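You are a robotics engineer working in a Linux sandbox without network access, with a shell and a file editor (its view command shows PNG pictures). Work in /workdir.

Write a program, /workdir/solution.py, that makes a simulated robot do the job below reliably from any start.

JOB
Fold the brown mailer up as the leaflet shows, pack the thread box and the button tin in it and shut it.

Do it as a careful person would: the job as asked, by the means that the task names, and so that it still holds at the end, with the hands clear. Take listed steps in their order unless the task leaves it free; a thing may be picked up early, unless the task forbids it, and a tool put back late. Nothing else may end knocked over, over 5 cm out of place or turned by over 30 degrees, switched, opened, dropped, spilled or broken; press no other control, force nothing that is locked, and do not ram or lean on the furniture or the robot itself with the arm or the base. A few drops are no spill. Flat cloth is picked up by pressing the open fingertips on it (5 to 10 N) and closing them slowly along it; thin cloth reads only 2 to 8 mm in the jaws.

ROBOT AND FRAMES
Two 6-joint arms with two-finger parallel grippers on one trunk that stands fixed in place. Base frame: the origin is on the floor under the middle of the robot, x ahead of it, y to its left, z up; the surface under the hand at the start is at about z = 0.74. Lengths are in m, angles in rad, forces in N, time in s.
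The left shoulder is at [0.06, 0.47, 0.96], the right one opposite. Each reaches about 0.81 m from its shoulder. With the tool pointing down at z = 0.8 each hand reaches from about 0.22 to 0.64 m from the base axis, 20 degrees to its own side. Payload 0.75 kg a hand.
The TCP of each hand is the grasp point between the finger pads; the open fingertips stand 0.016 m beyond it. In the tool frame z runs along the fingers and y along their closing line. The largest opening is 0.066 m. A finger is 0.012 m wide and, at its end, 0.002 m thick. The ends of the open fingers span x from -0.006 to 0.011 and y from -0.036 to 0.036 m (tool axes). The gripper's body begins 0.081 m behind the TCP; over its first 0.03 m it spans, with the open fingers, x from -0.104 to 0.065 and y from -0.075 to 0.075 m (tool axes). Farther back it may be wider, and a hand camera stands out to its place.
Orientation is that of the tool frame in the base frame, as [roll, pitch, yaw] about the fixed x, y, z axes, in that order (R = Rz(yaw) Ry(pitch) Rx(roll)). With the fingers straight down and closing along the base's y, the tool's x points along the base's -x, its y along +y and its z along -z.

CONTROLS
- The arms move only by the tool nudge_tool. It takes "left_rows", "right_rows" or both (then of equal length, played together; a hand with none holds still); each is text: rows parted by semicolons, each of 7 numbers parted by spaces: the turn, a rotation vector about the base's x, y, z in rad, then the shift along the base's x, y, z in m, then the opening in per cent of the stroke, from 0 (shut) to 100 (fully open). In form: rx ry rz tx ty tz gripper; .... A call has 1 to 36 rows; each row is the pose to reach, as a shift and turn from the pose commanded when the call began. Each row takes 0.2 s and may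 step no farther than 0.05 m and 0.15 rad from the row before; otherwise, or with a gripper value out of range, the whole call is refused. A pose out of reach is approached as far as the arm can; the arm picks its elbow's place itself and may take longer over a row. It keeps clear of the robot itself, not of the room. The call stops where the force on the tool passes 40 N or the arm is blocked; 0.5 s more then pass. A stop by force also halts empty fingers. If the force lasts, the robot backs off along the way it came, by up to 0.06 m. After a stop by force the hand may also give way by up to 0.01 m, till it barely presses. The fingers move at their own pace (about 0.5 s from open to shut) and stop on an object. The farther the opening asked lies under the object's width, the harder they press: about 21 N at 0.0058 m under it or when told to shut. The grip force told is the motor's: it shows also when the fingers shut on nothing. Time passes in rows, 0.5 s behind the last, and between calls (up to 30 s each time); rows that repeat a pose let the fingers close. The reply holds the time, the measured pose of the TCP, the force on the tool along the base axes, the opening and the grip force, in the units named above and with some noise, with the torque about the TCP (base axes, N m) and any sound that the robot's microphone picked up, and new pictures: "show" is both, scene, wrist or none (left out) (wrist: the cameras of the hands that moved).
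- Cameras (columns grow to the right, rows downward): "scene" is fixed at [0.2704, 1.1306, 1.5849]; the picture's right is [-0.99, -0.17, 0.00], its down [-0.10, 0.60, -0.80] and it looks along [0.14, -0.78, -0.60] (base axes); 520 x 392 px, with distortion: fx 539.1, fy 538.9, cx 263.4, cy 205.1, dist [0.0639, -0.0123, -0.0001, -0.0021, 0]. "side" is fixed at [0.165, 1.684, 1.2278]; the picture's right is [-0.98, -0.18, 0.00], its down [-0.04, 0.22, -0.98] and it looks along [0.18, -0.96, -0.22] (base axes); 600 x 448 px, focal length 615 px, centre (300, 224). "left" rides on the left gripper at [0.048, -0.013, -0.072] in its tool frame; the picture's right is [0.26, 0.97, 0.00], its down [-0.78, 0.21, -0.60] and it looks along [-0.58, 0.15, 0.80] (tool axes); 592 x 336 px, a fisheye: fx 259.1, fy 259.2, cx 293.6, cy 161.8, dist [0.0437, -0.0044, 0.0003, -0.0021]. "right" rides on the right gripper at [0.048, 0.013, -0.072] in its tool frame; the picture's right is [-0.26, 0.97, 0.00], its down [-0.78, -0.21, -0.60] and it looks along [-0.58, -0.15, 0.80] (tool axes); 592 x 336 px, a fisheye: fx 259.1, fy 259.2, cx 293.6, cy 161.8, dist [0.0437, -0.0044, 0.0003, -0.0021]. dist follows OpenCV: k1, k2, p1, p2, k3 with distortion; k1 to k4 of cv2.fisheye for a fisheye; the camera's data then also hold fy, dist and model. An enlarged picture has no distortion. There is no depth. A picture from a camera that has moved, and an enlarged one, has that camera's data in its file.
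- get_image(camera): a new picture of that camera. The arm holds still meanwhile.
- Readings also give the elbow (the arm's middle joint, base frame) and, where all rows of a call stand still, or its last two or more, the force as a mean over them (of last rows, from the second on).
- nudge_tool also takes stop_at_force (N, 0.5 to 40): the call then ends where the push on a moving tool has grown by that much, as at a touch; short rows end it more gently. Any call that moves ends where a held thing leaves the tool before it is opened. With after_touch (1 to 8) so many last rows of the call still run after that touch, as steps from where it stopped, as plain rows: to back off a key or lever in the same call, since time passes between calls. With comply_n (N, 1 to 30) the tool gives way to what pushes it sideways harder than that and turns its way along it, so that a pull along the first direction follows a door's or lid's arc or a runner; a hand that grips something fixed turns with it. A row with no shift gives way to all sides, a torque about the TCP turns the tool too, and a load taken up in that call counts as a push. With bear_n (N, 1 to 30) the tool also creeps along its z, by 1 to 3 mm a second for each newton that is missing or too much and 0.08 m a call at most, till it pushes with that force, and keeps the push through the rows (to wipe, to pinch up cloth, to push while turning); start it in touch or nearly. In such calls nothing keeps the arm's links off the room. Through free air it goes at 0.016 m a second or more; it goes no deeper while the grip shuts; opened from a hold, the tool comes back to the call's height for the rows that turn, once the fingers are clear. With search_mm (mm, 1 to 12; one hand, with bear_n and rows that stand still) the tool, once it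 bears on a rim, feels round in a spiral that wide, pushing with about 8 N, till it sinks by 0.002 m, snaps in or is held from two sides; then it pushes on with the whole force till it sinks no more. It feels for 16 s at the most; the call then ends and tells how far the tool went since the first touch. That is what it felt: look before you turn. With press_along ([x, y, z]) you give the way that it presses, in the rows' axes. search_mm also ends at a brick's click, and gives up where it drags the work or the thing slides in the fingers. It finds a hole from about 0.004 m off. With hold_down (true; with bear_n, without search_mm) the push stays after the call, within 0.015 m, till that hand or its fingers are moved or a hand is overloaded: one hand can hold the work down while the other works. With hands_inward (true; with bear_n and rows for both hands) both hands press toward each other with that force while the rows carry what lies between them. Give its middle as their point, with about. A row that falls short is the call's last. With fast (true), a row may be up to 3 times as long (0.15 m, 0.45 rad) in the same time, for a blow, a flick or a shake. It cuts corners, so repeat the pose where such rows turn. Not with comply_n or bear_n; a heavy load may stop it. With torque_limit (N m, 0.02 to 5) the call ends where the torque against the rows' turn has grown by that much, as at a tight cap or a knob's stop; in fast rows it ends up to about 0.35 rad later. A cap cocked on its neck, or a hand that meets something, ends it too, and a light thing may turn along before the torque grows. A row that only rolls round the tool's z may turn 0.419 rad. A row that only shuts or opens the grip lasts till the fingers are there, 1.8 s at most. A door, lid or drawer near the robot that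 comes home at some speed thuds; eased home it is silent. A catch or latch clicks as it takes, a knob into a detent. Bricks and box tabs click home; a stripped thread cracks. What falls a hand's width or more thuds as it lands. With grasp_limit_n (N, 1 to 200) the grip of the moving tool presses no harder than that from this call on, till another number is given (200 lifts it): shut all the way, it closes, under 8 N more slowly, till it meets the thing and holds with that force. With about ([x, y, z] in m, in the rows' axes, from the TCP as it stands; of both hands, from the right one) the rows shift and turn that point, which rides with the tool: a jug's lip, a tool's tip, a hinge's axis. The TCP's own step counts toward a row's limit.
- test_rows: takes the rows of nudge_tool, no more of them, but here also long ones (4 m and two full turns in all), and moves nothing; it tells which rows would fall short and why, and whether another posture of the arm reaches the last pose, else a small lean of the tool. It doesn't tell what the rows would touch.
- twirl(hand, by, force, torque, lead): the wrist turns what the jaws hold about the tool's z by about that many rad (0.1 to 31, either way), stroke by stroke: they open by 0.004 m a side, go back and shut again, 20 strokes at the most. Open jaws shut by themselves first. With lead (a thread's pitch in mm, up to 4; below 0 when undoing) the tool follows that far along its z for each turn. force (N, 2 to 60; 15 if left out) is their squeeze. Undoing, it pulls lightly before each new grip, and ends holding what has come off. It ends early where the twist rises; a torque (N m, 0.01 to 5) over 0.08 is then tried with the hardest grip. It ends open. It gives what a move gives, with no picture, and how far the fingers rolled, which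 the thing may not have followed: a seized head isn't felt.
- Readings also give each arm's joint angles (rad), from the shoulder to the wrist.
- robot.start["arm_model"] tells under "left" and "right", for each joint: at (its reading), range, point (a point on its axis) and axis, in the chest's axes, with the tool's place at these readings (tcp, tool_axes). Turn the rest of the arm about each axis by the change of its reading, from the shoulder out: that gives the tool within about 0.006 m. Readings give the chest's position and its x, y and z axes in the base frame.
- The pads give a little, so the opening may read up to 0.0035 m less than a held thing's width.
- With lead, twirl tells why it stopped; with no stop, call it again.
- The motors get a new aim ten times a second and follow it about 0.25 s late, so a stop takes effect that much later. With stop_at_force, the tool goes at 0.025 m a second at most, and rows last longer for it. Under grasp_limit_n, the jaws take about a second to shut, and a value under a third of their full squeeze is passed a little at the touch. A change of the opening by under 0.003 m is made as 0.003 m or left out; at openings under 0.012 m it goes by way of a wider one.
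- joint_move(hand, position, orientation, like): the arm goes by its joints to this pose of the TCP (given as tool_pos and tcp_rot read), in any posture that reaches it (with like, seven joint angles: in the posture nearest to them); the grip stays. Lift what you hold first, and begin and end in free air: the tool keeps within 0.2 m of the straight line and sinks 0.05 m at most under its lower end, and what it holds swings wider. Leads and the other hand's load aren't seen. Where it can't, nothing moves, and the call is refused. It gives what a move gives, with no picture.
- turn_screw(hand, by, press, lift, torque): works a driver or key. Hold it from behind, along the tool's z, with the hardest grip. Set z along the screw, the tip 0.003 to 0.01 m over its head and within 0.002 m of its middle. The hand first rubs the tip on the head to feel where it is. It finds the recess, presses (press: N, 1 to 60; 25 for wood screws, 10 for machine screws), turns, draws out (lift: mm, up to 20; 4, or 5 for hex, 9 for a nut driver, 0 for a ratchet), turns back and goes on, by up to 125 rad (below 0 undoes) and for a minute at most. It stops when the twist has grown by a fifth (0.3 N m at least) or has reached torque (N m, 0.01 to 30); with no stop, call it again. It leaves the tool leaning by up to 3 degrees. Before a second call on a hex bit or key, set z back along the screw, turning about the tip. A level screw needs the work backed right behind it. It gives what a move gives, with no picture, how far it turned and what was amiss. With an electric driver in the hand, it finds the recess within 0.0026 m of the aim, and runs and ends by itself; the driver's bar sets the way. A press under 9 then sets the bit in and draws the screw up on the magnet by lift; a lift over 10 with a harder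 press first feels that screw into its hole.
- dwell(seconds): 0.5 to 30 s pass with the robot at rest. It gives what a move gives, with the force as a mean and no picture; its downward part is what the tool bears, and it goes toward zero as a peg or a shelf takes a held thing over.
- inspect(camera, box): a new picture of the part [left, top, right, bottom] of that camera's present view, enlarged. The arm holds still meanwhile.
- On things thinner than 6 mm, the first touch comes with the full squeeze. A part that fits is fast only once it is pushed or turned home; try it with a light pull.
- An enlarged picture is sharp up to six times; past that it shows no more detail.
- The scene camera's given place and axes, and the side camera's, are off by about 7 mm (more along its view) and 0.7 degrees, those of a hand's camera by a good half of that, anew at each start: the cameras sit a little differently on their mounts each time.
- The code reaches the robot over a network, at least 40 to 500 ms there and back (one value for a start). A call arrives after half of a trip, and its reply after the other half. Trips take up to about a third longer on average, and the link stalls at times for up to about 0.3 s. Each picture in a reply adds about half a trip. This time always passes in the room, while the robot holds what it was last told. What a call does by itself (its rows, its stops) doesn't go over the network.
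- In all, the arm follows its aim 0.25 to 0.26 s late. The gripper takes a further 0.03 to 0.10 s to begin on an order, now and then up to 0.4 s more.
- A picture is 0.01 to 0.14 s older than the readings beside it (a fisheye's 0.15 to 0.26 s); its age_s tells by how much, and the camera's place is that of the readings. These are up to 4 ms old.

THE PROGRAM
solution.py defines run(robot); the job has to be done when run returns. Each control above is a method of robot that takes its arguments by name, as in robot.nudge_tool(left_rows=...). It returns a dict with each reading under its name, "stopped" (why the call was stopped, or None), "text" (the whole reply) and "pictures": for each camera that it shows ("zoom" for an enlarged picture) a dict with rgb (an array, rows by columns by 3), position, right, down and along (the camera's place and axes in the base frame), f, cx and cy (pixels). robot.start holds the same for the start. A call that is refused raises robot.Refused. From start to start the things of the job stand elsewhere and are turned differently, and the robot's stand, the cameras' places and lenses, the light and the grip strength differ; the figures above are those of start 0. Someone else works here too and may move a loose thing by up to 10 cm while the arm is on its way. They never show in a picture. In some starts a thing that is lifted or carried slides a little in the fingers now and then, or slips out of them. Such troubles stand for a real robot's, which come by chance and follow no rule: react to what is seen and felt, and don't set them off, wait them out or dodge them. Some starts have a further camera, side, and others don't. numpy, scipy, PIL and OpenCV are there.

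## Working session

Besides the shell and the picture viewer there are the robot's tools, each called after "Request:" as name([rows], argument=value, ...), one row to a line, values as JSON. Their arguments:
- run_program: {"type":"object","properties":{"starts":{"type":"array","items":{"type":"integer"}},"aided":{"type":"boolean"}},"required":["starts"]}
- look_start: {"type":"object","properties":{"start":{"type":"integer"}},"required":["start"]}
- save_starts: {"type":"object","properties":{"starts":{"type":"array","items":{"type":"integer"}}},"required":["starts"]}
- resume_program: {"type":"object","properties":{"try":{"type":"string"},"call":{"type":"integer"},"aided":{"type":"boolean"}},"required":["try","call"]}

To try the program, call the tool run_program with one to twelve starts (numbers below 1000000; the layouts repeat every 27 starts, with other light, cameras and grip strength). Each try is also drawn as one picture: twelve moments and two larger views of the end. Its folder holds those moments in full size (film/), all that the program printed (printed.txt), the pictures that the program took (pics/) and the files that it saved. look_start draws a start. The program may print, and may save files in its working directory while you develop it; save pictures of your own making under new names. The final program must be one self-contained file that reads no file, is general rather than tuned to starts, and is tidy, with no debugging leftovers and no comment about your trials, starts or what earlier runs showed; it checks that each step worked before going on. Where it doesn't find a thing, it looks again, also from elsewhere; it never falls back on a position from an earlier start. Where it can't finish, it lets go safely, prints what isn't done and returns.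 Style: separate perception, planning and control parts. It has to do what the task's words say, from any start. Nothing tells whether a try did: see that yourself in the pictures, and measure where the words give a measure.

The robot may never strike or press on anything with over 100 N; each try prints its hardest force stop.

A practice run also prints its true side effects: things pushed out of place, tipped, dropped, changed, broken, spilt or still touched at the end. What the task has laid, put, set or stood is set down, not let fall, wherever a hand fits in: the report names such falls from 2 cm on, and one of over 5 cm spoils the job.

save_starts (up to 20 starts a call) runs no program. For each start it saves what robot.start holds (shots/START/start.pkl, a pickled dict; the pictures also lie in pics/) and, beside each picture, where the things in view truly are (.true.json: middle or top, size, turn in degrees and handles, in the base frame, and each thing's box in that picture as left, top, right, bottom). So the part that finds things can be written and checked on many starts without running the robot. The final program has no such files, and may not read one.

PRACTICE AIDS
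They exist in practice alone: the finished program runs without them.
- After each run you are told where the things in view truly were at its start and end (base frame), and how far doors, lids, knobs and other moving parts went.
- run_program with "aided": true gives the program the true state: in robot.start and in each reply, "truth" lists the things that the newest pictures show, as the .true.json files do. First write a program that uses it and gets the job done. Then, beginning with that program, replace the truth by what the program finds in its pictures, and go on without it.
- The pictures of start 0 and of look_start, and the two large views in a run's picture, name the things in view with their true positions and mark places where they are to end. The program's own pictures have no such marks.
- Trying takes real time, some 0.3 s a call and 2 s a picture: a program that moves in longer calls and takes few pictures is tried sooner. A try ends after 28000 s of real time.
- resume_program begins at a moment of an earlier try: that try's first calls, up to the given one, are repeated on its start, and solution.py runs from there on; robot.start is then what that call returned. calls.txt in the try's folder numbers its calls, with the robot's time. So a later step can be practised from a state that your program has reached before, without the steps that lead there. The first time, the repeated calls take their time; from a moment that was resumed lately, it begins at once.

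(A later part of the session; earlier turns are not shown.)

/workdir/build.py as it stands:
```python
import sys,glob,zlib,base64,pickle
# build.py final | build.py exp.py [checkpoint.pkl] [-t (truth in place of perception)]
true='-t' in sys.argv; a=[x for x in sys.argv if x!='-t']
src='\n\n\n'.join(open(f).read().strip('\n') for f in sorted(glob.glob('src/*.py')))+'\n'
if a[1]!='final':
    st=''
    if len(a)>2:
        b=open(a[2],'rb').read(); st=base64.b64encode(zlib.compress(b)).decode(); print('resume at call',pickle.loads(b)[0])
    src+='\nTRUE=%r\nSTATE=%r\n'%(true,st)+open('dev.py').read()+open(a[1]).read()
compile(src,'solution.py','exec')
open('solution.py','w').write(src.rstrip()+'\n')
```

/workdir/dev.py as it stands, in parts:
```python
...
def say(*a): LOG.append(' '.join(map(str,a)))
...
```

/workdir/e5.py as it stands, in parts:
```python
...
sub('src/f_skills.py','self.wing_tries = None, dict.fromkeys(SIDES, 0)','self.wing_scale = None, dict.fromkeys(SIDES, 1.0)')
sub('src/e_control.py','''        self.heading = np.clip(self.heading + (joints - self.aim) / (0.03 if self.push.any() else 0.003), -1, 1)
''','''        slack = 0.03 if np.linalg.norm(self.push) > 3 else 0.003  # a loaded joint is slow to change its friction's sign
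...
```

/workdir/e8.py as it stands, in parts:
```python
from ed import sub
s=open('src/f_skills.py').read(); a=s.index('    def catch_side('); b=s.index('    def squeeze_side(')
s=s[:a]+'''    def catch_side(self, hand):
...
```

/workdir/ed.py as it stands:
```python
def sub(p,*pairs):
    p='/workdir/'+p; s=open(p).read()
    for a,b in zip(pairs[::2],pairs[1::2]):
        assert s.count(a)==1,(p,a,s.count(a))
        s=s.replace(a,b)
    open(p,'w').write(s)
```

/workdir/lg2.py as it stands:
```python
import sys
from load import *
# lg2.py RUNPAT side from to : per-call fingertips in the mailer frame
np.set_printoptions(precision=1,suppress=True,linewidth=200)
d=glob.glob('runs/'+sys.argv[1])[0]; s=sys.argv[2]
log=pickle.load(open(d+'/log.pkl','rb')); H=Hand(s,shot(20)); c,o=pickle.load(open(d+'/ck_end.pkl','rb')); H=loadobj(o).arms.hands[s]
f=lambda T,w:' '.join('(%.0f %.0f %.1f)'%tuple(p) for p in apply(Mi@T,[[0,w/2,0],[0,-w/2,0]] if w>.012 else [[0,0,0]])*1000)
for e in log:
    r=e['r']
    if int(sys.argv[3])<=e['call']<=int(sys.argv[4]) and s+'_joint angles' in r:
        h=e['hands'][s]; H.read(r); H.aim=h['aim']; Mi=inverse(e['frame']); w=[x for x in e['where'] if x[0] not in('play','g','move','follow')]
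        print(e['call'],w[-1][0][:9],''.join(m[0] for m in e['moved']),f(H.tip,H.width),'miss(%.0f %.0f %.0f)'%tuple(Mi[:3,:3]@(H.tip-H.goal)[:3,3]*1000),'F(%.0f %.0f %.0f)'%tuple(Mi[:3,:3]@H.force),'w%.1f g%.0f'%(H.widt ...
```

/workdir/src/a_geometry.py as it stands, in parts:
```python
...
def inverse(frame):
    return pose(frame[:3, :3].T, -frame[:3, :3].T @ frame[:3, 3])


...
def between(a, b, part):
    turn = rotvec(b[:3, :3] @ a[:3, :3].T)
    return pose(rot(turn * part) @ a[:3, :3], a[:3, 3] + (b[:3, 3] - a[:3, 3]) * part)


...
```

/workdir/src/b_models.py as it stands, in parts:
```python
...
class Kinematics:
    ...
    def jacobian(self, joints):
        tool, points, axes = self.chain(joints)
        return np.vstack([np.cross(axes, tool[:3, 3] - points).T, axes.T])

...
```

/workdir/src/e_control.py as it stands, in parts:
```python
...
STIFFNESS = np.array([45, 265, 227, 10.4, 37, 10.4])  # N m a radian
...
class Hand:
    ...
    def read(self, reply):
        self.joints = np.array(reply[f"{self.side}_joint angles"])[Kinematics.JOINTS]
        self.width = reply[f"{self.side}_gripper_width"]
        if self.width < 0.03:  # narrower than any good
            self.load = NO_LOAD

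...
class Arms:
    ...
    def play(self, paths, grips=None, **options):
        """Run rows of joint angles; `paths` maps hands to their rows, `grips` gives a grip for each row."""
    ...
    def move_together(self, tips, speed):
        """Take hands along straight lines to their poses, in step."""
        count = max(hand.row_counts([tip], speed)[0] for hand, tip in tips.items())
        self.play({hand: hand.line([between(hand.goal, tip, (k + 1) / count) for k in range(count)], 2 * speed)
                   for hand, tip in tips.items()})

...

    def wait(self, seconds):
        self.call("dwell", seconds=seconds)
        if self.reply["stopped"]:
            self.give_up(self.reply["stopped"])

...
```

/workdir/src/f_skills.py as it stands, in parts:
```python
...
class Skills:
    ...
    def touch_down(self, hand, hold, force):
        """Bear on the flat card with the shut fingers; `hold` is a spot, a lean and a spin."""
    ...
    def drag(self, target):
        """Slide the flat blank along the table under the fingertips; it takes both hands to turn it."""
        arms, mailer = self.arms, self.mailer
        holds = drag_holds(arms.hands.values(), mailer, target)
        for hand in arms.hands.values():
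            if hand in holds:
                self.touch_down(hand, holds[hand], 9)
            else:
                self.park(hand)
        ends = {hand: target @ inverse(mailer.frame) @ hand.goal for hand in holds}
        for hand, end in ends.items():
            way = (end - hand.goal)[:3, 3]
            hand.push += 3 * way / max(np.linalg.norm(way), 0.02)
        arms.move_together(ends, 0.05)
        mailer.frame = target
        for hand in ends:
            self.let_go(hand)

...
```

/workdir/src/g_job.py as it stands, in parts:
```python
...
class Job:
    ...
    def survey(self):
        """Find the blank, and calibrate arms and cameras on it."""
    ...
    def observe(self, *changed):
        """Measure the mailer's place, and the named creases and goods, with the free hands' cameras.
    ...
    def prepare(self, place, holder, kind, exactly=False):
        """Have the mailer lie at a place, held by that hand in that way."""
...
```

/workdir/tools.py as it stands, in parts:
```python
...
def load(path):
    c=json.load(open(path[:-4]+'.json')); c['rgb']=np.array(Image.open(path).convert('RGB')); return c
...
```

```bash
cd /workdir && cp src_bak18/d_planning.py src/d_planning.py && diff -r src src_bak18 && echo reverted; for s in 901 550 266 250; do echo == $s; grep "force on" runs/106_start$s/say.txt | grep RECOVER | sed 's/stopped in//; s/the force on the tool passed its limit//; s/(the readings//; s/prepare[^ ]* bring[^ ]* g[^ ]*//' | cut -c1-130; done; python3 lg2.py 106_start901 left 41 54 | cut -c1-90; python3 lg2.py 106_start266 left 38 48| cut -c1-90; python3 - <<'E'
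import pickle,numpy as np
np.set_printoptions(precision=3,suppress=True,linewidth=200)
for d in ('105_start901','106_start901','106_start550','106_start266','106_start250'):
    L=pickle.load(open(f'/workdir/runs/{d}/log.pkl','rb'))
    for a,e in zip(L,L[1:]):
        if 'force on' in (e['r'].get('stopped') or ''):
            q0,q1=(np.array(x['r']['left_joint angles'])[[0,1,3,4,5,6]] for x in (a,e))
            print(d,e['call'],'q',q0,'dq',np.round((q1-q0)*1000),'dt %.1f'%(e['r']['t']-a['r']['t']),a['r']['left_ft_force'],a['r']['left_torque']); break
E
```

```text
reverted
== 901
 RECOVER[54]  row 3 (left hand):  at 66 N   drag:1438 move_together:1285 give_up:1240
 RECOVER[79]  row 3 (left hand):  at 57 N   drag:1438 move_together:1285 give_up:1240
 RECOVER[104]  row 2 (left hand):  at 48 N   drag:1438 move_together:1285 give_up:1240
 RECOVER[129]  row 2 (left hand):  at 46 N   drag:1438 move_together:1285 give_up:1240
== 550
 RECOVER[55]  row 2 (left hand):  at 51 N   drag:1438 move_together:1285 give_up:1240
 RECOVER[80]  row 2 (left hand):  at 60 N   drag:1438 move_together:1285 give_up:1240
 RECOVER[105]  row 2 (left hand):  at 53 N   drag:1438 move_together:1285 give_up:1240
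 RECOVER[130]  row 2 (left hand):  at 58 N   drag:1438 move_together:1285 give_up:1240
== 266
 RECOVER[50]  row 3 (left hand):  at 55 N   drag:1438 move_together:1285 give_up:1240
 RECOVER[68]  row 3 (left hand):  at 57 N   drag:1438 move_together:1285 give_up:1240
== 250
 RECOVER[77]  row 1 (left hand):  at 44 N  prise_front:1487 settle:1309 give_up:1240
41 call l (23 122 10.1) miss(-2 2 -2) F(-1 1 4) w0.0 g24  
42 call l (26 117 13.7) miss(1 -3 2) F(-1 1 -6) w0.0 g24  
43 call l (28 120 11.2) miss(3 -0 -1) F(-2 1 5) w0.0 g24  
44 call l (28 119 4.0) miss(3 -1 1) F(-6 9 23) w0.0 g24  
45 call l (28 119 4.3) miss(3 -1 1) F(1 -1 15) w0.0 g24  
46 call l (28 119 4.3) miss(3 -1 1) F(0 -1 27) w0.0 g24  
47 call r (28 119 4.1) miss(3 -1 1) F(0 -3 27) w0.0 g24  
48 call r (27 119 4.1) miss(2 -1 1) F(-1 -2 28) w0.0 g24  
49 call r (27 119 4.0) miss(2 -1 1) F(-1 -1 27) w0.0 g24  
50 call r (27 119 4.0) miss(2 -1 1) F(0 -3 27) w0.0 g24  
51 call r (27 119 4.0) miss(2 -1 1) F(-2 -1 27) w0.0 g24  
52 call lr (33 116 4.4) miss(-108 33 1) F(-8 7 23) w0.0 g0 row 3 (left hand): the force on
53 call  (32 116 4.8) miss(-0 -0 0) F(-6 4 11) w0.0 g0  
54 call  (33 116 5.0) miss(0 -0 1) F(-6 3 11) w0.0 g0  
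40 call l (35 137 76.4) miss(2 0 -1) F(-6 1 1) w0.0 g23  
41 call l (22 120 9.2) miss(-3 0 -3) F(3 1 4) w0.0 g23  
42 call l (22 119 13.3) miss(-3 -1 1) F(4 -2 -6) w0.0 g23  
43 call l (26 120 13.2) miss(1 0 1) F(4 -0 -6) w0.0 g23  
44 call l (25 120 6.0) miss(0 1 3) F(-10 4 22) w0.0 g23  
45 call l (25 121 5.5) miss(-0 1 3) F(-7 1 23) w0.0 g22  
46 call l (25 120 6.1) miss(0 1 3) F(-6 -0 36) w0.0 g23  
47 call r (25 120 5.9) miss(-0 1 3) F(-7 0 36) w0.0 g23  
48 call l (34 124 6.3) miss(-81 -71 3) F(7 0 3) w0.3 g1 row 3 (left hand): the force on th
105_start901 52 q [ 0.466  0.241  2.538  0.433  0.284 -1.216] dq [-26.  23. -49. -14.  41. -42.] dt 1.1 [-2.5, 2.4, 26.1] [0.18, 0.23, -0.02]
106_start901 52 q [ 0.178  0.335  2.51   1.068  0.555 -2.094] dq [ -7.  18. -42. -68.  37.  61.] dt 1.1 [-1.3, -1.8, 27.2] [-0.19, 0.23, 0.02]
106_start550 53 q [ 0.182  0.33   2.512  1.016  0.559 -2.058] dq [ -2.   7. -20. -18.  13.  19.] dt 0.9 [-6.2, 1.2, 30.0] [-0.09, 0.27, 0.07]
106_start266 48 q [ 0.37   0.457  2.199  0.616  0.796 -1.99 ] dq [-14.   7. -23.  -9.   5.  11.] dt 1.0 [-6.6, 2.0, 36.3] [0.04, 0.31, 0.15]
106_start250 75 q [ 0.808  0.38   2.229 -0.068  0.506 -0.696] dq [ 4.  0. -2. -4.  4.  5.] dt 1.0 [-22.9, 14.5, 27.2] [-0.02, 1.22, -0.23]
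```

```bash
cd /workdir && cat > t_tmp.py <<'E'
from ed import sub
sub('src/e_control.py','''        self.width = reply[f"{self.side}_gripper_width"]
''','''        self.width, self.force = reply[f"{self.side}_gripper_width"], np.array(reply[f"{self.side}_ft_force"])
''','''    def wait(self, seconds):
''','''    def ease_off(self, hand, most):
        """Bear down with no more than that force; under a folded arm, a small error of height makes a large one."""
        hand.trim = hand.trim + hand.kinematics.jacobian(hand.joints)[2] * max(hand.force[2] - most, 0) / STIFFNESS
        self.play({hand: [hand.aim] * 2})

    def wait(self, seconds):
''')
sub('src/f_skills.py','''                self.touch_down(hand, holds[hand], 9)
''','''                self.touch_down(hand, holds[hand], 9)
                arms.ease_off(hand, 12)
''')
E
python3 t_tmp.py && python3 lint.py && cat > e1.py <<'E'
def experiment(job):
    job.survey(); job.observe(); job.prepare(job.places[0],None,None)
E
python3 build.py e1.py
```

```text
unused [('run', 2151), ('hold_flat', 1377), ('hold_floor', 1380), ('hold_front', 1383), ('hold_side', 1388), ('hold_ear', 1393)]
triple blank []
```

Request:
run_program(starts=[901,550,266], aided=true)

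```text
start 901: the program ran to its end; ended at 133 s after 85 calls; force stops 0; side effects: none; picture: runs/107_start901/film.png
truly, at the start (base frame, m): brown mailer middle [0.298, 0.212, 0.741], turned -72.0 degrees; thread box middle [0.484, -0.131, 0.753], turned -102.0 degrees; brown mailer inside top [0.301, 0.214, 0.743], turned -72.0 degrees; button tin middle [0.4, -0.12, 0.752], turned -88.0 degrees; goods tray middle [0.445, -0.126, 0.746], turned -98.0 degrees; brown mailer lid middle [0.45, 0.263, 0.741], turned to -0.0 degrees (shut 90.0, open 0.0); brown mailer left lid wing middle [0.419, 0.356, 0.741], turned to 0.0 degrees (shut 90.0, open 0.0); brown mailer right inner wall middle [0.355, 0.039, 0.741], turned to -0.0 degrees (shut 90.0, open 0.0); brown mailer tuck flap middle [0.522, 0.287, 0.741], turned to -0.0 degrees (shut 90.0, open 0.0); brown mailer back wall middle [0.375, 0.238, 0.741], turned to -0.0 degrees (shut 90.0, open 0.0); brown mailer left back ear middle [0.339, 0.339, 0.741], turned to 0.0 degrees (shut 90.0, open 0.0); brown mailer right wall top middle [0.345, 0.069, 0.741], turned to -0.0 degrees (shut 90.0, open 0.0); brown mailer right lid wing middle [0.481, 0.17, 0.741], turned to 0.0 degrees (shut 90.0, open 0.0); brown mailer right outer wall middle [0.335, 0.1, 0.741], turned to -0.0 degrees (shut 90.0, open 0.0); brown mailer right front ear middle [0.256, 0.085, 0.741], turned to -0.0 degrees (shut 90.0, open 0.0); brown mailer left outer wall middle [0.261, 0.324, 0.741], turned to -0.0 degrees (shut 90.0, open 0.0)
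truly, at the end (base frame, m): brown mailer middle [0.368, 0.212, 0.742], turned -85.0 degrees; thread box middle [0.484, -0.131, 0.753], turned -102.0 degrees; brown mailer inside top [0.372, 0.212, 0.743], turned -85.0 degrees; button tin middle [0.4, -0.12, 0.752], turned -88.0 degrees; brown mailer right wall top middle [0.381, 0.062, 0.742], turned to 0.3 degrees (shut 90.0, open 0.0); brown mailer right outer wall middle [0.379, 0.095, 0.742], turned to -0.0 degrees (shut 90.0, open 0.0); brown mailer right inner wall middle [0.384, 0.03, 0.742], turned to -0.0 degrees (shut 90.0, open 0.0); brown mailer left wall top middle [0.355, 0.362, 0.742], turned to 0.3 degrees (shut 90.0, open 0.0); brown mailer left outer wall middle [0.358, 0.33, 0.742], turned to 0.0 degrees (shut 90.0, open 0.0); brown mailer left back ear middle [0.438, 0.326, 0.742], turned to 0.0 degrees (shut 90.0, open 0.0); brown mailer right back ear middle [0.457, 0.112, 0.742], turned to 0.0 degrees (shut 90.0, open 0.0); brown mailer left inner wall middle [0.353, 0.394, 0.742], turned to -0.0 degrees (shut 90.0, open 0.0); brown mailer right front ear middle [0.298, 0.098, 0.742], turned to 0.0 degrees (shut 90.0, open 0.0); brown mailer left front ear middle [0.28, 0.312, 0.742], turned to 0.0 degrees (shut 90.0, open 0.0); brown mailer left lid wing middle [0.52, 0.324, 0.742], turned to 0.0 degrees (shut 90.0, open 0.0); brown mailer right lid wing middle [0.537, 0.128, 0.742], turned to 0.0 degrees (shut 90.0, open 0.0)
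truly, parts that move: brown mailer lid turns from 90 (shut) to 0 (open) degrees: -0 at the start, -0 to -0 on the way, 0 at the end; brown mailer left lid wing turns from 90 (shut) to 0 (open) degrees: 0 at the start, 0 to 0 on the way, 0 at the end; brown mailer right inner wall turns from 90 (shut) to 0 (open) degrees: -0 at the start, -0 to -0 on the way, -0 at the end; brown mailer tuck flap turns from 90 (shut) to 0 (open) degrees: -0 at the start, -0 to -0 on the way, -0 at the end; brown mailer back wall turns from 90 (shut) to 0 (open) degrees: -0 at the start, -0 to -0 on the way, -0 at the end; brown mailer left back ear turns from 90 (shut) to 0 (open) degrees: 0 at the start, 0 to 0 on the way, 0 at the end; brown mailer right wall top turns from 90 (shut) to 0 (open) degrees: -0 at the start, -0 to 0.3 on the way, 0.3 at the end; brown mailer right lid wing turns from 90 (shut) to 0 (open) degrees: 0 at the start, 0 to 0 on the way, 0 at the end
step 0 DONE

start 550: the program ran to its end; ended at 101 s after 63 calls; force stops 0; side effects: none; picture: runs/107_start550/film.png
truly, at the start (base frame, m): brown mailer middle [0.298, 0.212, 0.741], turned -72.0 degrees; thread box middle [0.484, -0.131, 0.753], turned -102.0 degrees; brown mailer inside top [0.301, 0.214, 0.743], turned -72.0 degrees; button tin middle [0.4, -0.12, 0.752], turned -88.0 degrees; goods tray middle [0.445, -0.126, 0.746], turned -98.0 degrees; brown mailer right inner wall middle [0.355, 0.039, 0.741], turned to -0.0 degrees (shut 90.0, open 0.0); brown mailer right wall top middle [0.345, 0.069, 0.741], turned to -0.0 degrees (shut 90.0, open 0.0); brown mailer right outer wall middle [0.335, 0.1, 0.741], turned to -0.0 degrees (shut 90.0, open 0.0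); brown mailer right front ear middle [0.256, 0.085, 0.741], turned to -0.0 degrees (shut 90.0, open 0.0); brown mailer back wall middle [0.375, 0.238, 0.741], turned to -0.0 degrees (shut 90.0, open 0.0); brown mailer right back ear middle [0.407, 0.135, 0.741], turned to 0.0 degrees (shut 90.0, open 0.0); brown mailer lid middle [0.45, 0.263, 0.741], turned to -0.0 degrees (shut 90.0, open 0.0); brown mailer left back ear middle [0.339, 0.339, 0.741], turned to 0.0 degrees (shut 90.0, open 0.0); brown mailer front wall middle [0.221, 0.187, 0.741], turned to 0.0 degrees (shut 90.0, open 0.0); brown mailer right lid wing middle [0.481, 0.17, 0.741], turned to 0.0 degrees (shut 90.0, open 0.0); brown mailer left outer wall middle [0.261, 0.324, 0.741], turned to -0.0 degrees (shut 90.0, open 0.0)
truly, at the end (base frame, m): brown mailer middle [0.36, 0.212, 0.742], turned -85.0 degrees; thread box middle [0.484, -0.131, 0.753], turned -102.0 degrees; brown mailer inside top [0.364, 0.212, 0.743], turned -85.0 degrees; button tin middle [0.4, -0.12, 0.752], turned -88.0 degrees; brown mailer right wall top middle [0.373, 0.062, 0.742], turned to 0.4 degrees (shut 90.0, open 0.0); brown mailer right outer wall middle [0.37, 0.094, 0.742], turned to -0.0 degrees (shut 90.0, open 0.0); brown mailer right inner wall middle [0.376, 0.03, 0.742], turned to -0.0 degrees (shut 90.0, open 0.0); brown mailer right back ear middle [0.449, 0.112, 0.742], turned to 0.0 degrees (shut 90.0, open 0.0); brown mailer left back ear middle [0.43, 0.326, 0.742], turned to 0.0 degrees (shut 90.0, open 0.0); brown mailer left wall top middle [0.347, 0.362, 0.742], turned to 0.3 degrees (shut 90.0, open 0.0); brown mailer left outer wall middle [0.349, 0.329, 0.742], turned to 0.0 degrees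 (shut 90.0, open 0.0); brown mailer left inner wall middle [0.344, 0.394, 0.742], turned to -0.0 degrees (shut 90.0, open 0.0); brown mailer right front ear middle [0.29, 0.098, 0.742], turned to 0.0 degrees (shut 90.0, open 0.0); brown mailer left lid wing middle [0.511, 0.324, 0.742], turned to 0.0 degrees (shut 90.0, open 0.0); brown mailer left front ear middle [0.271, 0.312, 0.742], turned to 0.0 degrees (shut 90.0, open 0.0); brown mailer right lid wing middle [0.529, 0.128, 0.742], turned to 0.0 degrees (shut 90.0, open 0.0)
truly, parts that move: brown mailer right inner wall turns from 90 (shut) to 0 (open) degrees: -0 at the start, -0 to -0 on the way, -0 at the end; brown mailer right wall top turns from 90 (shut) to 0 (open) degrees: -0 at the start, -0 to 0.4 on the way, 0.4 at the end; brown mailer right outer wall turns from 90 (shut) to 0 (open) degrees: -0 at the start, -0 to -0 on the way, -0 at the end; brown mailer right front ear turns from 90 (shut) to 0 (open) degrees: -0 at the start, -0 to -0 on the way, 0 at the end; brown mailer back wall turns from 90 (shut) to 0 (open) degrees: -0 at the start, -0 to -0 on the way, -0 at the end; brown mailer right back ear turns from 90 (shut) to 0 (open) degrees: 0 at the start, 0 to 0 on the way, 0 at the end; brown mailer lid turns from 90 (shut) to 0 (open) degrees: -0 at the start, -0 to -0 on the way, 0 at the end; brown mailer left back ear turns from 90 (shut) to 0 (open) degrees: 0 at the start, 0 to 0 on the way, 0 at the end
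step 0 DONE

start 266: the program ran to its end; ended at 184 s after 109 calls; force stops 0; side effects: none; picture: runs/107_start266/film.png
truly, at the start (base frame, m): brown mailer middle [0.25, 0.172, 0.741], turned -102.0 degrees; thread box middle [0.335, -0.087, 0.753], turned 9.0 degrees; brown mailer inside top [0.254, 0.171, 0.743], turned -102.0 degrees; button tin middle [0.354, -0.17, 0.752], turned 23.0 degrees; goods tray middle [0.344, -0.126, 0.746], turned 13.0 degrees; brown mailer left back ear middle [0.351, 0.26, 0.741], turned to 0.0 degrees (shut 90.0, open 0.0); brown mailer back wall middle [0.33, 0.155, 0.741], turned to -0.0 degrees (shut 90.0, open 0.0); brown mailer left lid wing middle [0.428, 0.235, 0.741], turned to 0.0 degrees (shut 90.0, open 0.0); brown mailer lid middle [0.407, 0.138, 0.741], turned to -0.0 degrees (shut 90.0, open 0.0); brown mailer right lid wing middle [0.387, 0.042, 0.741], turned to 0.0 degrees (shut 90.0, open 0.0); brown mailer right back ear middle [0.306, 0.05, 0.741], turned to 0.0 degrees (shut 90.0, open 0.0); brown mailer right inner wall middle [0.212, -0.007, 0.741], turned to -0.0 degrees (shut 90.0, open 0.0); brown mailer left outer wall middle [0.275, 0.287, 0.741], turned to -0.0 degrees (shut 90.0, open 0.0); brown mailer right wall top middle [0.219, 0.024, 0.741], turned to -0.0 degrees (shut 90.0, open 0.0); brown mailer left wall top middle [0.282, 0.319, 0.741], turned to -0.0 degrees (shut 90.0, open 0.0); brown mailer tuck flap middle [0.481, 0.123, 0.741], turned to -0.0 degrees (shut 90.0, open 0.0)
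truly, at the end (base frame, m): brown mailer middle [0.371, 0.221, 0.742], turned -95.0 degrees; thread box middle [0.335, -0.087, 0.753], turned 9.0 degrees; brown mailer inside top [0.375, 0.221, 0.743], turned -95.0 degrees; button tin middle [0.354, -0.17, 0.752], turned 23.0 degrees; brown mailer right wall top middle [0.357, 0.071, 0.742], turned to 0.4 degrees (shut 90.0, open 0.0); brown mailer right outer wall middle [0.36, 0.104, 0.741], turned to -0.0 degrees (shut 90.0, open 0.0); brown mailer left wall top middle [0.384, 0.371, 0.742], turned to 0.2 degrees (shut 90.0, open 0.0); brown mailer left outer wall middle [0.381, 0.339, 0.742], turned to 0.0 degrees (shut 90.0, open 0.0); brown mailer right back ear middle [0.44, 0.107, 0.742], turned to 0.0 degrees (shut 90.0, open 0.0); brown mailer right inner wall middle [0.354, 0.039, 0.742], turned to 0.0 degrees (shut 90.0, open 0.0); brown mailer left inner wall middle [0.387, 0.403, 0.742], turned to 0.1 degrees (shut 90.0, open 0.0); brown mailer left back ear middle [0.459, 0.321, 0.742], turned to 0.0 degrees (shut 90.0, open 0.0); brown mailer left front ear middle [0.301, 0.335, 0.742], turned to 0.0 degrees (shut 90.0, open 0.0); brown mailer right front ear middle [0.282, 0.121, 0.742], turned to 0.0 degrees (shut 90.0, open 0.0); brown mailer right lid wing middle [0.522, 0.109, 0.742], turned to 0.0 degrees (shut 90.0, open 0.0); brown mailer back wall middle [0.452, 0.214, 0.741], turned to -0.0 degrees (shut 90.0, open 0.0)
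truly, parts that move: brown mailer left back ear turns from 90 (shut) to 0 (open) degrees: 0 at the start, 0 to 0 on the way, 0 at the end; brown mailer back wall turns from 90 (shut) to 0 (open) degrees: -0 at the start, -0 to -0 on the way, -0 at the end; brown mailer left lid wing turns from 90 (shut) to 0 (open) degrees: 0 at the start, 0 to 0 on the way, 0 at the end; brown mailer lid turns from 90 (shut) to 0 (open) degrees: -0 at the start, -0 to -0 on the way, 0 at the end; brown mailer right lid wing turns from 90 (shut) to 0 (open) degrees: 0 at the start, 0 to 0 on the way, 0 at the end; brown mailer right back ear turns from 90 (shut) to 0 (open) degrees: 0 at the start, 0 to 0 on the way, 0 at the end; brown mailer right inner wall turns from 90 (shut) to 0 (open) degrees: -0 at the start, -0 to -0 on the way, 0 at the end; brown mailer left outer wall turns from 90 (shut) to 0 (open) degrees: -0 at the start, -0 to -0 on the way, 0 at the end
step 0 DONE
```

```bash
cd /workdir; for s in 901 550 266; do echo == $s; cut -c1-70 runs/107_start$s/say.txt | grep -v "^  >"; done; python3 - <<'E'
import pickle,numpy as np
for s in (901,550,266):
    L=pickle.load(open(f'/workdir/runs/107_start{s}/log.pkl','rb')); out=[]
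    for a,e in zip(L,L[1:]):
        w=[x[0] for x in e['where']]
        if 'ease_off' in w: k=e['moved'][0]; out.append('%s %.0f>%.0f'%(k[0],a['r'][k+'_ft_force'][2],e['r'][k+'_ft_force'][2]))
        if 'move_together' in w: out.append('end '+'/'.join('%.0f'%e['r'][k+'_ft_force'][2] for k in e['moved'])+' |')
    print(s,*out)
E
grep -c "> drag" runs/08[678]_start*/say.txt | cut -d: -f2 | sort | uniq -c; grep -h -A1 "> drag" runs/086_start266/say.txt runs/088_start550/say.txt runs/087_start334/say.txt runs/072_start10/say.txt | cut -c1-60
```

```text
== 901
 O[39] q0.99 (296 212 y18) d(-2 -0 0)  
 O[62] q0.99 (333 201 y18) d(-2 -1 -0)  
 O[85] q0.99 (367 211 y5) d(-1 -1 -0)  
== 550
 O[39] q1.00 (297 213 y18) d(-1 1 0)  
 O[63] q1.00 (360 212 y5) d(0 0 0)  
== 266
 O[39] q0.99 (249 171 y-13) d(-1 -1 -1)  
 O[55] q0.96 (251 169 y-13) d(-3 -3 0)  
 O[71] q1.00 (291 213 y-23) d(-2 -1 -1)  
 O[86] q0.99 (335 232 y-20) d(-1 -1 -0)  
 O[109] q1.00 (369 219 y-6) d(-2 -2 -1)  
901 l 21>12 r 13>13 end 2/16 | l 18>14 r 13>12 end 7/12 |
550 l 18>15 r 12>11 end 6/17 |
266 l 29>12 end 2 | l 24>11 end 2 | l 13>14 end 15 | l 23>11 r 12>12 end 4/18 |
     27 1
      8 2
      1 3
  > drag [37]
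  [46] row 4 (left hand): the force on the tool passed its l
--
  > drag [54]
 O[68] q1.00 (357 219 y-8) d(-1 -4 -1)  
  > drag [68]
 O[89] q0.98 (369 213 y-3) d(-0 -3 -1)  
--
  > drag [39]
  [53] row 3 (left hand): the force on the tool passed its l
--
  > drag [63]
 O[84] q1.00 (376 212 y1) d(-0 -0 0)  
--
  > drag [39]
 O[60] q1.00 (373 215 y1) d(1 -1 0)  
--
  > drag [37]
 O[58] q0.99 (377 212 y1) d(-0 0 -0)  
```

```bash
cd /workdir && cat > t_tmp.py <<'E'
from ed import sub
sub('src/e_control.py','''    def ease_off(self, hand, most):
        """Bear down with no more than that force; under a folded arm, a small error of height makes a large one."""
        hand.trim = hand.trim + hand.kinematics.jacobian(hand.joints)[2] * max(hand.force[2] - most, 0) / STIFFNESS
        self.play({hand: [hand.aim] * 2})

''','')
sub('src/f_skills.py','''                arms.ease_off(hand, 12)
''','','''        ends = {hand: target @ inverse(mailer.frame) @ hand.goal for hand in holds}
        for hand, end in ends.items():
            way = (end - hand.goal)[:3, 3]
            hand.push += 3 * way / max(np.linalg.norm(way), 0.02)
        arms.move_together(ends, 0.05)
        mailer.frame = target
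        for hand in ends:
''','''        ways = {hand: (hand.goal, target @ inverse(mailer.frame) @ hand.goal) for hand in holds}
        legs = 1
        for hand, (start, end) in ways.items():
            length = np.linalg.norm((end - start)[:3, 3])
            hand.push += 3 * (end - start)[:3, 3] / max(length, 0.02)
            legs = max(legs, int(length / 0.02) + 1)
        for leg in range(legs):
            for hand in ways:  # under a folded arm, a small error of height makes a large force: ease that off
                hand.push[2] = max(hand.push[2] + hand.force[2] - 16, -9)
            arms.move_together({hand: between(*way, (leg + 1) / legs) for hand, way in ways.items()}, 0.05)
        mailer.frame = target
        for hand in ways:
''')
E
python3 t_tmp.py && python3 lint.py && python3 build.py e1.py
cat > t_d7.py <<'E'
import pickle,glob,sys
for d in sorted(glob.glob(f'/workdir/runs/{sys.argv[1]}_start*')):
    L=pickle.load(open(d+'/log.pkl','rb')); out=[]
    for a,e in zip(L,L[1:]):
        w,v=([x[0] for x in y['where']] for y in (e,a)); f=lambda y:'/'.join('%.0f'%y['r'][k+'_ft_force'][2] for k in e['moved'])
        if 'move_together' in w: out+=([] if 'move_together' in v else ['| (%s)'%f(a)])+[f(e)]
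    print(d[-3:],*out); print('   ',*[l[l.index('('):].split(' d(')[0] for l in open(d+'/say.txt') if l.startswith(' O')])
E
```

```text
unused [('run', 2150), ('hold_flat', 1372), ('hold_floor', 1375), ('hold_front', 1378), ('hold_side', 1383), ('hold_ear', 1388)]
triple blank []
```

Request:
run_program(starts=[901,550,266], aided=true)

```text
start 901: the program ran to its end; ended at 84 s after 54 calls; force stops 1, the hardest at 49 N; side effects: parcel right side is still touched; parcel left side is still touched; picture: runs/108_start901/film.png
truly, at the start (base frame, m): brown mailer middle [0.298, 0.212, 0.741], turned -72.0 degrees; thread box middle [0.484, -0.131, 0.753], turned -102.0 degrees; brown mailer inside top [0.301, 0.214, 0.743], turned -72.0 degrees; button tin middle [0.4, -0.12, 0.752], turned -88.0 degrees; goods tray middle [0.445, -0.126, 0.746], turned -98.0 degrees; brown mailer lid middle [0.45, 0.263, 0.741], turned to -0.0 degrees (shut 90.0, open 0.0); brown mailer left lid wing middle [0.419, 0.356, 0.741], turned to 0.0 degrees (shut 90.0, open 0.0); brown mailer right inner wall middle [0.355, 0.039, 0.741], turned to -0.0 degrees (shut 90.0, open 0.0); brown mailer tuck flap middle [0.522, 0.287, 0.741], turned to -0.0 degrees (shut 90.0, open 0.0); brown mailer back wall middle [0.375, 0.238, 0.741], turned to -0.0 degrees (shut 90.0, open 0.0); brown mailer left back ear middle [0.339, 0.339, 0.741], turned to 0.0 degrees (shut 90.0, open 0.0); brown mailer right wall top middle [0.345, 0.069, 0.741], turned to -0.0 degrees (shut 90.0, open 0.0); brown mailer right lid wing middle [0.481, 0.17, 0.741], turned to 0.0 degrees (shut 90.0, open 0.0); brown mailer right outer wall middle [0.335, 0.1, 0.741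], turned to -0.0 degrees (shut 90.0, open 0.0); brown mailer right front ear middle [0.256, 0.085, 0.741], turned to -0.0 degrees (shut 90.0, open 0.0); brown mailer left outer wall middle [0.261, 0.324, 0.741], turned to -0.0 degrees (shut 90.0, open 0.0)
truly, at the end (base frame, m): brown mailer middle [0.303, 0.211, 0.742], turned -73.0 degrees; thread box middle [0.484, -0.131, 0.753], turned -102.0 degrees; brown mailer inside top [0.307, 0.212, 0.743], turned -73.0 degrees; button tin middle [0.4, -0.12, 0.752], turned -88.0 degrees; brown mailer left outer wall middle [0.268, 0.323, 0.741], turned to -0.0 degrees (shut 90.0, open 0.0); brown mailer right wall top middle [0.348, 0.067, 0.742], turned to 0.2 degrees (shut 90.0, open 0.0); brown mailer right outer wall middle [0.339, 0.098, 0.741], turned to -0.0 degrees (shut 90.0, open 0.0); brown mailer left wall top middle [0.258, 0.355, 0.742], turned to 0.6 degrees (shut 90.0, open 0.0); brown mailer right inner wall middle [0.358, 0.036, 0.742], turned to -0.0 degrees (shut 90.0, open 0.0); brown mailer left back ear middle [0.347, 0.337, 0.742], turned to 0.0 degrees (shut 90.0, open 0.0); brown mailer left inner wall middle [0.249, 0.385, 0.742], turned to -0.0 degrees (shut 90.0, open 0.0); brown mailer right back ear middle [0.411, 0.132, 0.742], turned to 0.0 degrees (shut 90.0, open 0.0); brown mailer left front ear middle [0.195, 0.289, 0.742], turned to 0.0 degrees (shut 90.0, open 0.0); brown mailer right front ear middle [0.26, 0.084, 0.742], turned to 0.0 degrees (shut 90.0, open 0.0); brown mailer back wall middle [0.381, 0.235, 0.742], turned to 0.0 degrees (shut 90.0, open 0.0); brown mailer left lid wing middle [0.427, 0.353, 0.742], turned to 0.0 degrees (shut 90.0, open 0.0)
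truly, parts that move: brown mailer lid turns from 90 (shut) to 0 (open) degrees: -0 at the start, -0 to -0 on the way, 0 at the end; brown mailer left lid wing turns from 90 (shut) to 0 (open) degrees: 0 at the start, 0 to 0 on the way, 0 at the end; brown mailer right inner wall turns from 90 (shut) to 0 (open) degrees: -0 at the start, -0 to -0 on the way, -0 at the end; brown mailer tuck flap turns from 90 (shut) to 0 (open) degrees: -0 at the start, -0 to -0 on the way, -0 at the end; brown mailer back wall turns from 90 (shut) to 0 (open) degrees: -0 at the start, -0 to -0 on the way, 0 at the end; brown mailer left back ear turns from 90 (shut) to 0 (open) degrees: 0 at the start, 0 to 0 on the way, 0 at the end; brown mailer right wall top turns from 90 (shut) to 0 (open) degrees: -0 at the start, -0 to 0.2 on the way, 0.2 at the end; brown mailer right lid wing turns from 90 (shut) to 0 (open) degrees: 0 at the start, 0 to 0 on the way, 0 at the end
step 0 FAILURE Stopped stopped in row 2 (left hand): the force on the tool passed its limit at 49 N (the readings experiment:2299 prepare:1972 bring:1959 g:2282 drag:1442 move_together:1284 give_up:1239

start 550: the program ran to its end; ended at 100 s after 64 calls; force stops 0; side effects: none; picture: runs/108_start550/film.png
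truly, at the start (base frame, m): brown mailer middle [0.298, 0.212, 0.741], turned -72.0 degrees; thread box middle [0.484, -0.131, 0.753], turned -102.0 degrees; brown mailer inside top [0.301, 0.214, 0.743], turned -72.0 degrees; button tin middle [0.4, -0.12, 0.752], turned -88.0 degrees; goods tray middle [0.445, -0.126, 0.746], turned -98.0 degrees; brown mailer right inner wall middle [0.355, 0.039, 0.741], turned to -0.0 degrees (shut 90.0, open 0.0); brown mailer right wall top middle [0.345, 0.069, 0.741], turned to -0.0 degrees (shut 90.0, open 0.0); brown mailer right outer wall middle [0.335, 0.1, 0.741], turned to -0.0 degrees (shut 90.0, open 0.0); brown mailer right front ear middle [0.256, 0.085, 0.741], turned to -0.0 degrees (shut 90.0, open 0.0); brown mailer back wall middle [0.375, 0.238, 0.741], turned to -0.0 degrees (shut 90.0, open 0.0); brown mailer right back ear middle [0.407, 0.135, 0.741], turned to 0.0 degrees (shut 90.0, open 0.0); brown mailer lid middle [0.45, 0.263, 0.741], turned to -0.0 degrees (shut 90.0, open 0.0); brown mailer left back ear middle [0.339, 0.339, 0.741], turned to 0.0 degrees (shut 90.0, open 0.0); brown mailer front wall middle [0.221, 0.187, 0.741], turned to 0.0 degrees (shut 90.0, open 0.0); brown mailer right lid wing middle [0.481, 0.17, 0.741], turned to 0.0 degrees (shut 90.0, open 0.0); brown mailer left outer wall middle [0.261, 0.324, 0.741], turned to -0.0 degrees (shut 90.0, open 0.0)
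truly, at the end (base frame, m): brown mailer middle [0.37, 0.212, 0.742], turned -87.0 degrees; thread box middle [0.484, -0.131, 0.753], turned -102.0 degrees; brown mailer inside top [0.374, 0.212, 0.743], turned -87.0 degrees; button tin middle [0.4, -0.12, 0.752], turned -88.0 degrees; brown mailer right wall top middle [0.378, 0.061, 0.742], turned to 0.3 degrees (shut 90.0, open 0.0); brown mailer right outer wall middle [0.377, 0.094, 0.742], turned to -0.0 degrees (shut 90.0, open 0.0); brown mailer right inner wall middle [0.38, 0.029, 0.742], turned to 0.0 degrees (shut 90.0, open 0.0); brown mailer left wall top middle [0.362, 0.363, 0.742], turned to 0.3 degrees (shut 90.0, open 0.0); brown mailer left outer wall middle [0.364, 0.33, 0.742], turned to 0.0 degrees (shut 90.0, open 0.0); brown mailer left inner wall middle [0.361, 0.395, 0.742], turned to -0.0 degrees (shut 90.0, open 0.0); brown mailer left back ear middle [0.444, 0.324, 0.742], turned to 0.0 degrees (shut 90.0, open 0.0); brown mailer right back ear middle [0.456, 0.109, 0.742], turned to 0.0 degrees (shut 90.0, open 0.0); brown mailer right front ear middle [0.297, 0.101, 0.742], turned to 0.0 degrees (shut 90.0, open 0.0); brown mailer left front ear middle [0.285, 0.315, 0.742], turned to 0.0 degrees (shut 90.0, open 0.0); brown mailer left lid wing middle [0.526, 0.319, 0.742], turned to 0.0 degrees (shut 90.0, open 0.0); brown mailer right lid wing middle [0.536, 0.122, 0.742], turned to 0.0 degrees (shut 90.0, open 0.0)
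truly, parts that move: brown mailer right inner wall turns from 90 (shut) to 0 (open) degrees: -0 at the start, -0 to -0 on the way, 0 at the end; brown mailer right wall top turns from 90 (shut) to 0 (open) degrees: -0 at the start, -0 to 0.3 on the way, 0.3 at the end; brown mailer right outer wall turns from 90 (shut) to 0 (open) degrees: -0 at the start, -0 to -0 on the way, -0 at the end; brown mailer right front ear turns from 90 (shut) to 0 (open) degrees: -0 at the start, -0 to -0 on the way, 0 at the end; brown mailer back wall turns from 90 (shut) to 0 (open) degrees: -0 at the start, -0 to -0 on the way, -0 at the end; brown mailer right back ear turns from 90 (shut) to 0 (open) degrees: 0 at the start, 0 to 0 on the way, 0 at the end; brown mailer lid turns from 90 (shut) to 0 (open) degrees: -0 at the start, -0 to -0 on the way, 0 at the end; brown mailer left back ear turns from 90 (shut) to 0 (open) degrees: 0 at the start, 0 to 0 on the way, 0 at the end
step 0 DONE

start 266: the program ran to its end; ended at 132 s after 84 calls; force stops 0; side effects: none; picture: runs/108_start266/film.png
truly, at the start (base frame, m): brown mailer middle [0.25, 0.172, 0.741], turned -102.0 degrees; thread box middle [0.335, -0.087, 0.753], turned 9.0 degrees; brown mailer inside top [0.254, 0.171, 0.743], turned -102.0 degrees; button tin middle [0.354, -0.17, 0.752], turned 23.0 degrees; goods tray middle [0.344, -0.126, 0.746], turned 13.0 degrees; brown mailer left back ear middle [0.351, 0.26, 0.741], turned to 0.0 degrees (shut 90.0, open 0.0); brown mailer back wall middle [0.33, 0.155, 0.741], turned to -0.0 degrees (shut 90.0, open 0.0); brown mailer left lid wing middle [0.428, 0.235, 0.741], turned to 0.0 degrees (shut 90.0, open 0.0); brown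 mailer lid middle [0.407, 0.138, 0.741], turned to -0.0 degrees (shut 90.0, open 0.0); brown mailer right lid wing middle [0.387, 0.042, 0.741], turned to 0.0 degrees (shut 90.0, open 0.0); brown mailer right back ear middle [0.306, 0.05, 0.741], turned to 0.0 degrees (shut 90.0, open 0.0); brown mailer right inner wall middle [0.212, -0.007, 0.741], turned to -0.0 degrees (shut 90.0, open 0.0); brown mailer left outer wall middle [0.275, 0.287, 0.741], turned to -0.0 degrees (shut 90.0, open 0.0); brown mailer right wall top middle [0.219, 0.024, 0.741], turned to -0.0 degrees (shut 90.0, open 0.0); brown mailer left wall top middle [0.282, 0.319, 0.741], turned to -0.0 degrees (shut 90.0, open 0.0); brown mailer tuck flap middle [0.481, 0.123, 0.741], turned to -0.0 degrees (shut 90.0, open 0.0)
truly, at the end (base frame, m): brown mailer middle [0.372, 0.223, 0.742], turned -95.0 degrees; thread box middle [0.335, -0.087, 0.753], turned 9.0 degrees; brown mailer inside top [0.376, 0.222, 0.743], turned -95.0 degrees; button tin middle [0.354, -0.17, 0.752], turned 23.0 degrees; brown mailer right wall top middle [0.358, 0.072, 0.742], turned to 0.4 degrees (shut 90.0, open 0.0); brown mailer right outer wall middle [0.361, 0.105, 0.742], turned to -0.0 degrees (shut 90.0, open 0.0); brown mailer right inner wall middle [0.355, 0.041, 0.742], turned to 0.0 degrees (shut 90.0, open 0.0); brown mailer right back ear middle [0.442, 0.108, 0.742], turned to 0.0 degrees (shut 90.0, open 0.0); brown mailer left wall top middle [0.386, 0.373, 0.742], turned to 0.5 degrees (shut 90.0, open 0.0); brown mailer left outer wall middle [0.383, 0.34, 0.742], turned to 0.0 degrees (shut 90.0, open 0.0); brown mailer left inner wall middle [0.388, 0.405, 0.742], turned to 0.0 degrees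 (shut 90.0, open 0.0); brown mailer left back ear middle [0.461, 0.322, 0.742], turned to 0.0 degrees (shut 90.0, open 0.0); brown mailer left front ear middle [0.302, 0.337, 0.742], turned to 0.0 degrees (shut 90.0, open 0.0); brown mailer right front ear middle [0.283, 0.123, 0.742], turned to 0.0 degrees (shut 90.0, open 0.0); brown mailer right lid wing middle [0.523, 0.11, 0.742], turned to 0.0 degrees (shut 90.0, open 0.0); brown mailer back wall middle [0.453, 0.215, 0.742], turned to 0.0 degrees (shut 90.0, open 0.0)
truly, parts that move: brown mailer left back ear turns from 90 (shut) to 0 (open) degrees: 0 at the start, 0 to 0 on the way, 0 at the end; brown mailer back wall turns from 90 (shut) to 0 (open) degrees: -0 at the start, -0 to -0 on the way, 0 at the end; brown mailer left lid wing turns from 90 (shut) to 0 (open) degrees: 0 at the start, 0 to 0 on the way, 0 at the end; brown mailer lid turns from 90 (shut) to 0 (open) degrees: -0 at the start, -0 to -0 on the way, 0 at the end; brown mailer right lid wing turns from 90 (shut) to 0 (open) degrees: 0 at the start, 0 to 0 on the way, 0 at the end; brown mailer right back ear turns from 90 (shut) to 0 (open) degrees: 0 at the start, 0 to 0 on the way, 0 at the end; brown mailer right inner wall turns from 90 (shut) to 0 (open) degrees: -0 at the start, -0 to -0 on the way, 0 at the end; brown mailer left outer wall turns from 90 (shut) to 0 (open) degrees: -0 at the start, -0 to -0 on the way, 0 at the end
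step 0 DONE
```

```bash
cd /workdir && python3 t_d7.py 108
```

```text
266 | (31) 2 22 15 10 20 13 | (24/11) 16/21 15/9 15/18 14/14 16/19
    (249 171 y-13) (328 213 y-16) (372 221 y-6)
550 | (9/12) 22/16 11/19 17/17 10/15 14/15 14/15
    (297 214 y18) (371 213 y3)
901 | (20/11) 1/1  
    (298 211 y18)
```

```bash
cd /workdir && ls -la solution*.py && diff -r src src_bak18; cp solution_104.py solution.py; wc -l solution.py; cat e1.py; cat t_d7.py
```

```text
-rw-r--r-- 1 agent agent 114395 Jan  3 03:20 solution.py
-rw-r--r-- 1 agent agent 103947 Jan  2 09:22 solution_089.py
-rw-r--r-- 1 agent agent 105065 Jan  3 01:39 solution_104.py
diff -r src/e_control.py src_bak18/e_control.py
44c44
<         self.width, self.force = reply[f"{self.side}_gripper_width"], np.array(reply[f"{self.side}_ft_force"])
---
>         self.width = reply[f"{self.side}_gripper_width"]
diff -r src/f_skills.py src_bak18/f_skills.py
102,111c102,106
<         ways = {hand: (hand.goal, target @ inverse(mailer.frame) @ hand.goal) for hand in holds}
<         legs = 1
<         for hand, (start, end) in ways.items():
<             length = np.linalg.norm((end - start)[:3, 3])
<             hand.push += 3 * (end - start)[:3, 3] / max(length, 0.02)
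<             legs = max(legs, int(length / 0.02) + 1)
<         for leg in range(legs):
<             for hand in ways:  # under a folded arm, a small error of height makes a large force: ease that off
<                 hand.push[2] = max(hand.push[2] + hand.force[2] - 16, -9)
<             arms.move_together({hand: between(*way, (leg + 1) / legs) for hand, way in ways.items()}, 0.05)
---
>         ends = {hand: target @ inverse(mailer.frame) @ hand.goal for hand in holds}
>         for hand, end in ends.items():
>             way = (end - hand.goal)[:3, 3]
>             hand.push += 3 * way / max(np.linalg.norm(way), 0.02)
>         arms.move_together(ends, 0.05)
113c108
<         for hand in ways:
---
>         for hand in ends:
2158 solution.py
def experiment(job):
    job.survey(); job.observe(); job.prepare(job.places[0],None,None)
import pickle,glob,sys
for d in sorted(glob.glob(f'/workdir/runs/{sys.argv[1]}_start*')):
    L=pickle.load(open(d+'/log.pkl','rb')); out=[]
    for a,e in zip(L,L[1:]):
        w,v=([x[0] for x in y['where']] for y in (e,a)); f=lambda y:'/'.join('%.0f'%y['r'][k+'_ft_force'][2] for k in e['moved'])
        if 'move_together' in w: out+=([] if 'move_together' in v else ['| (%s)'%f(a)])+[f(e)]
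    print(d[-3:],*out); print('   ',*[l[l.index('('):].split(' d(')[0] for l in open(d+'/say.txt') if l.startswith(' O')])
```

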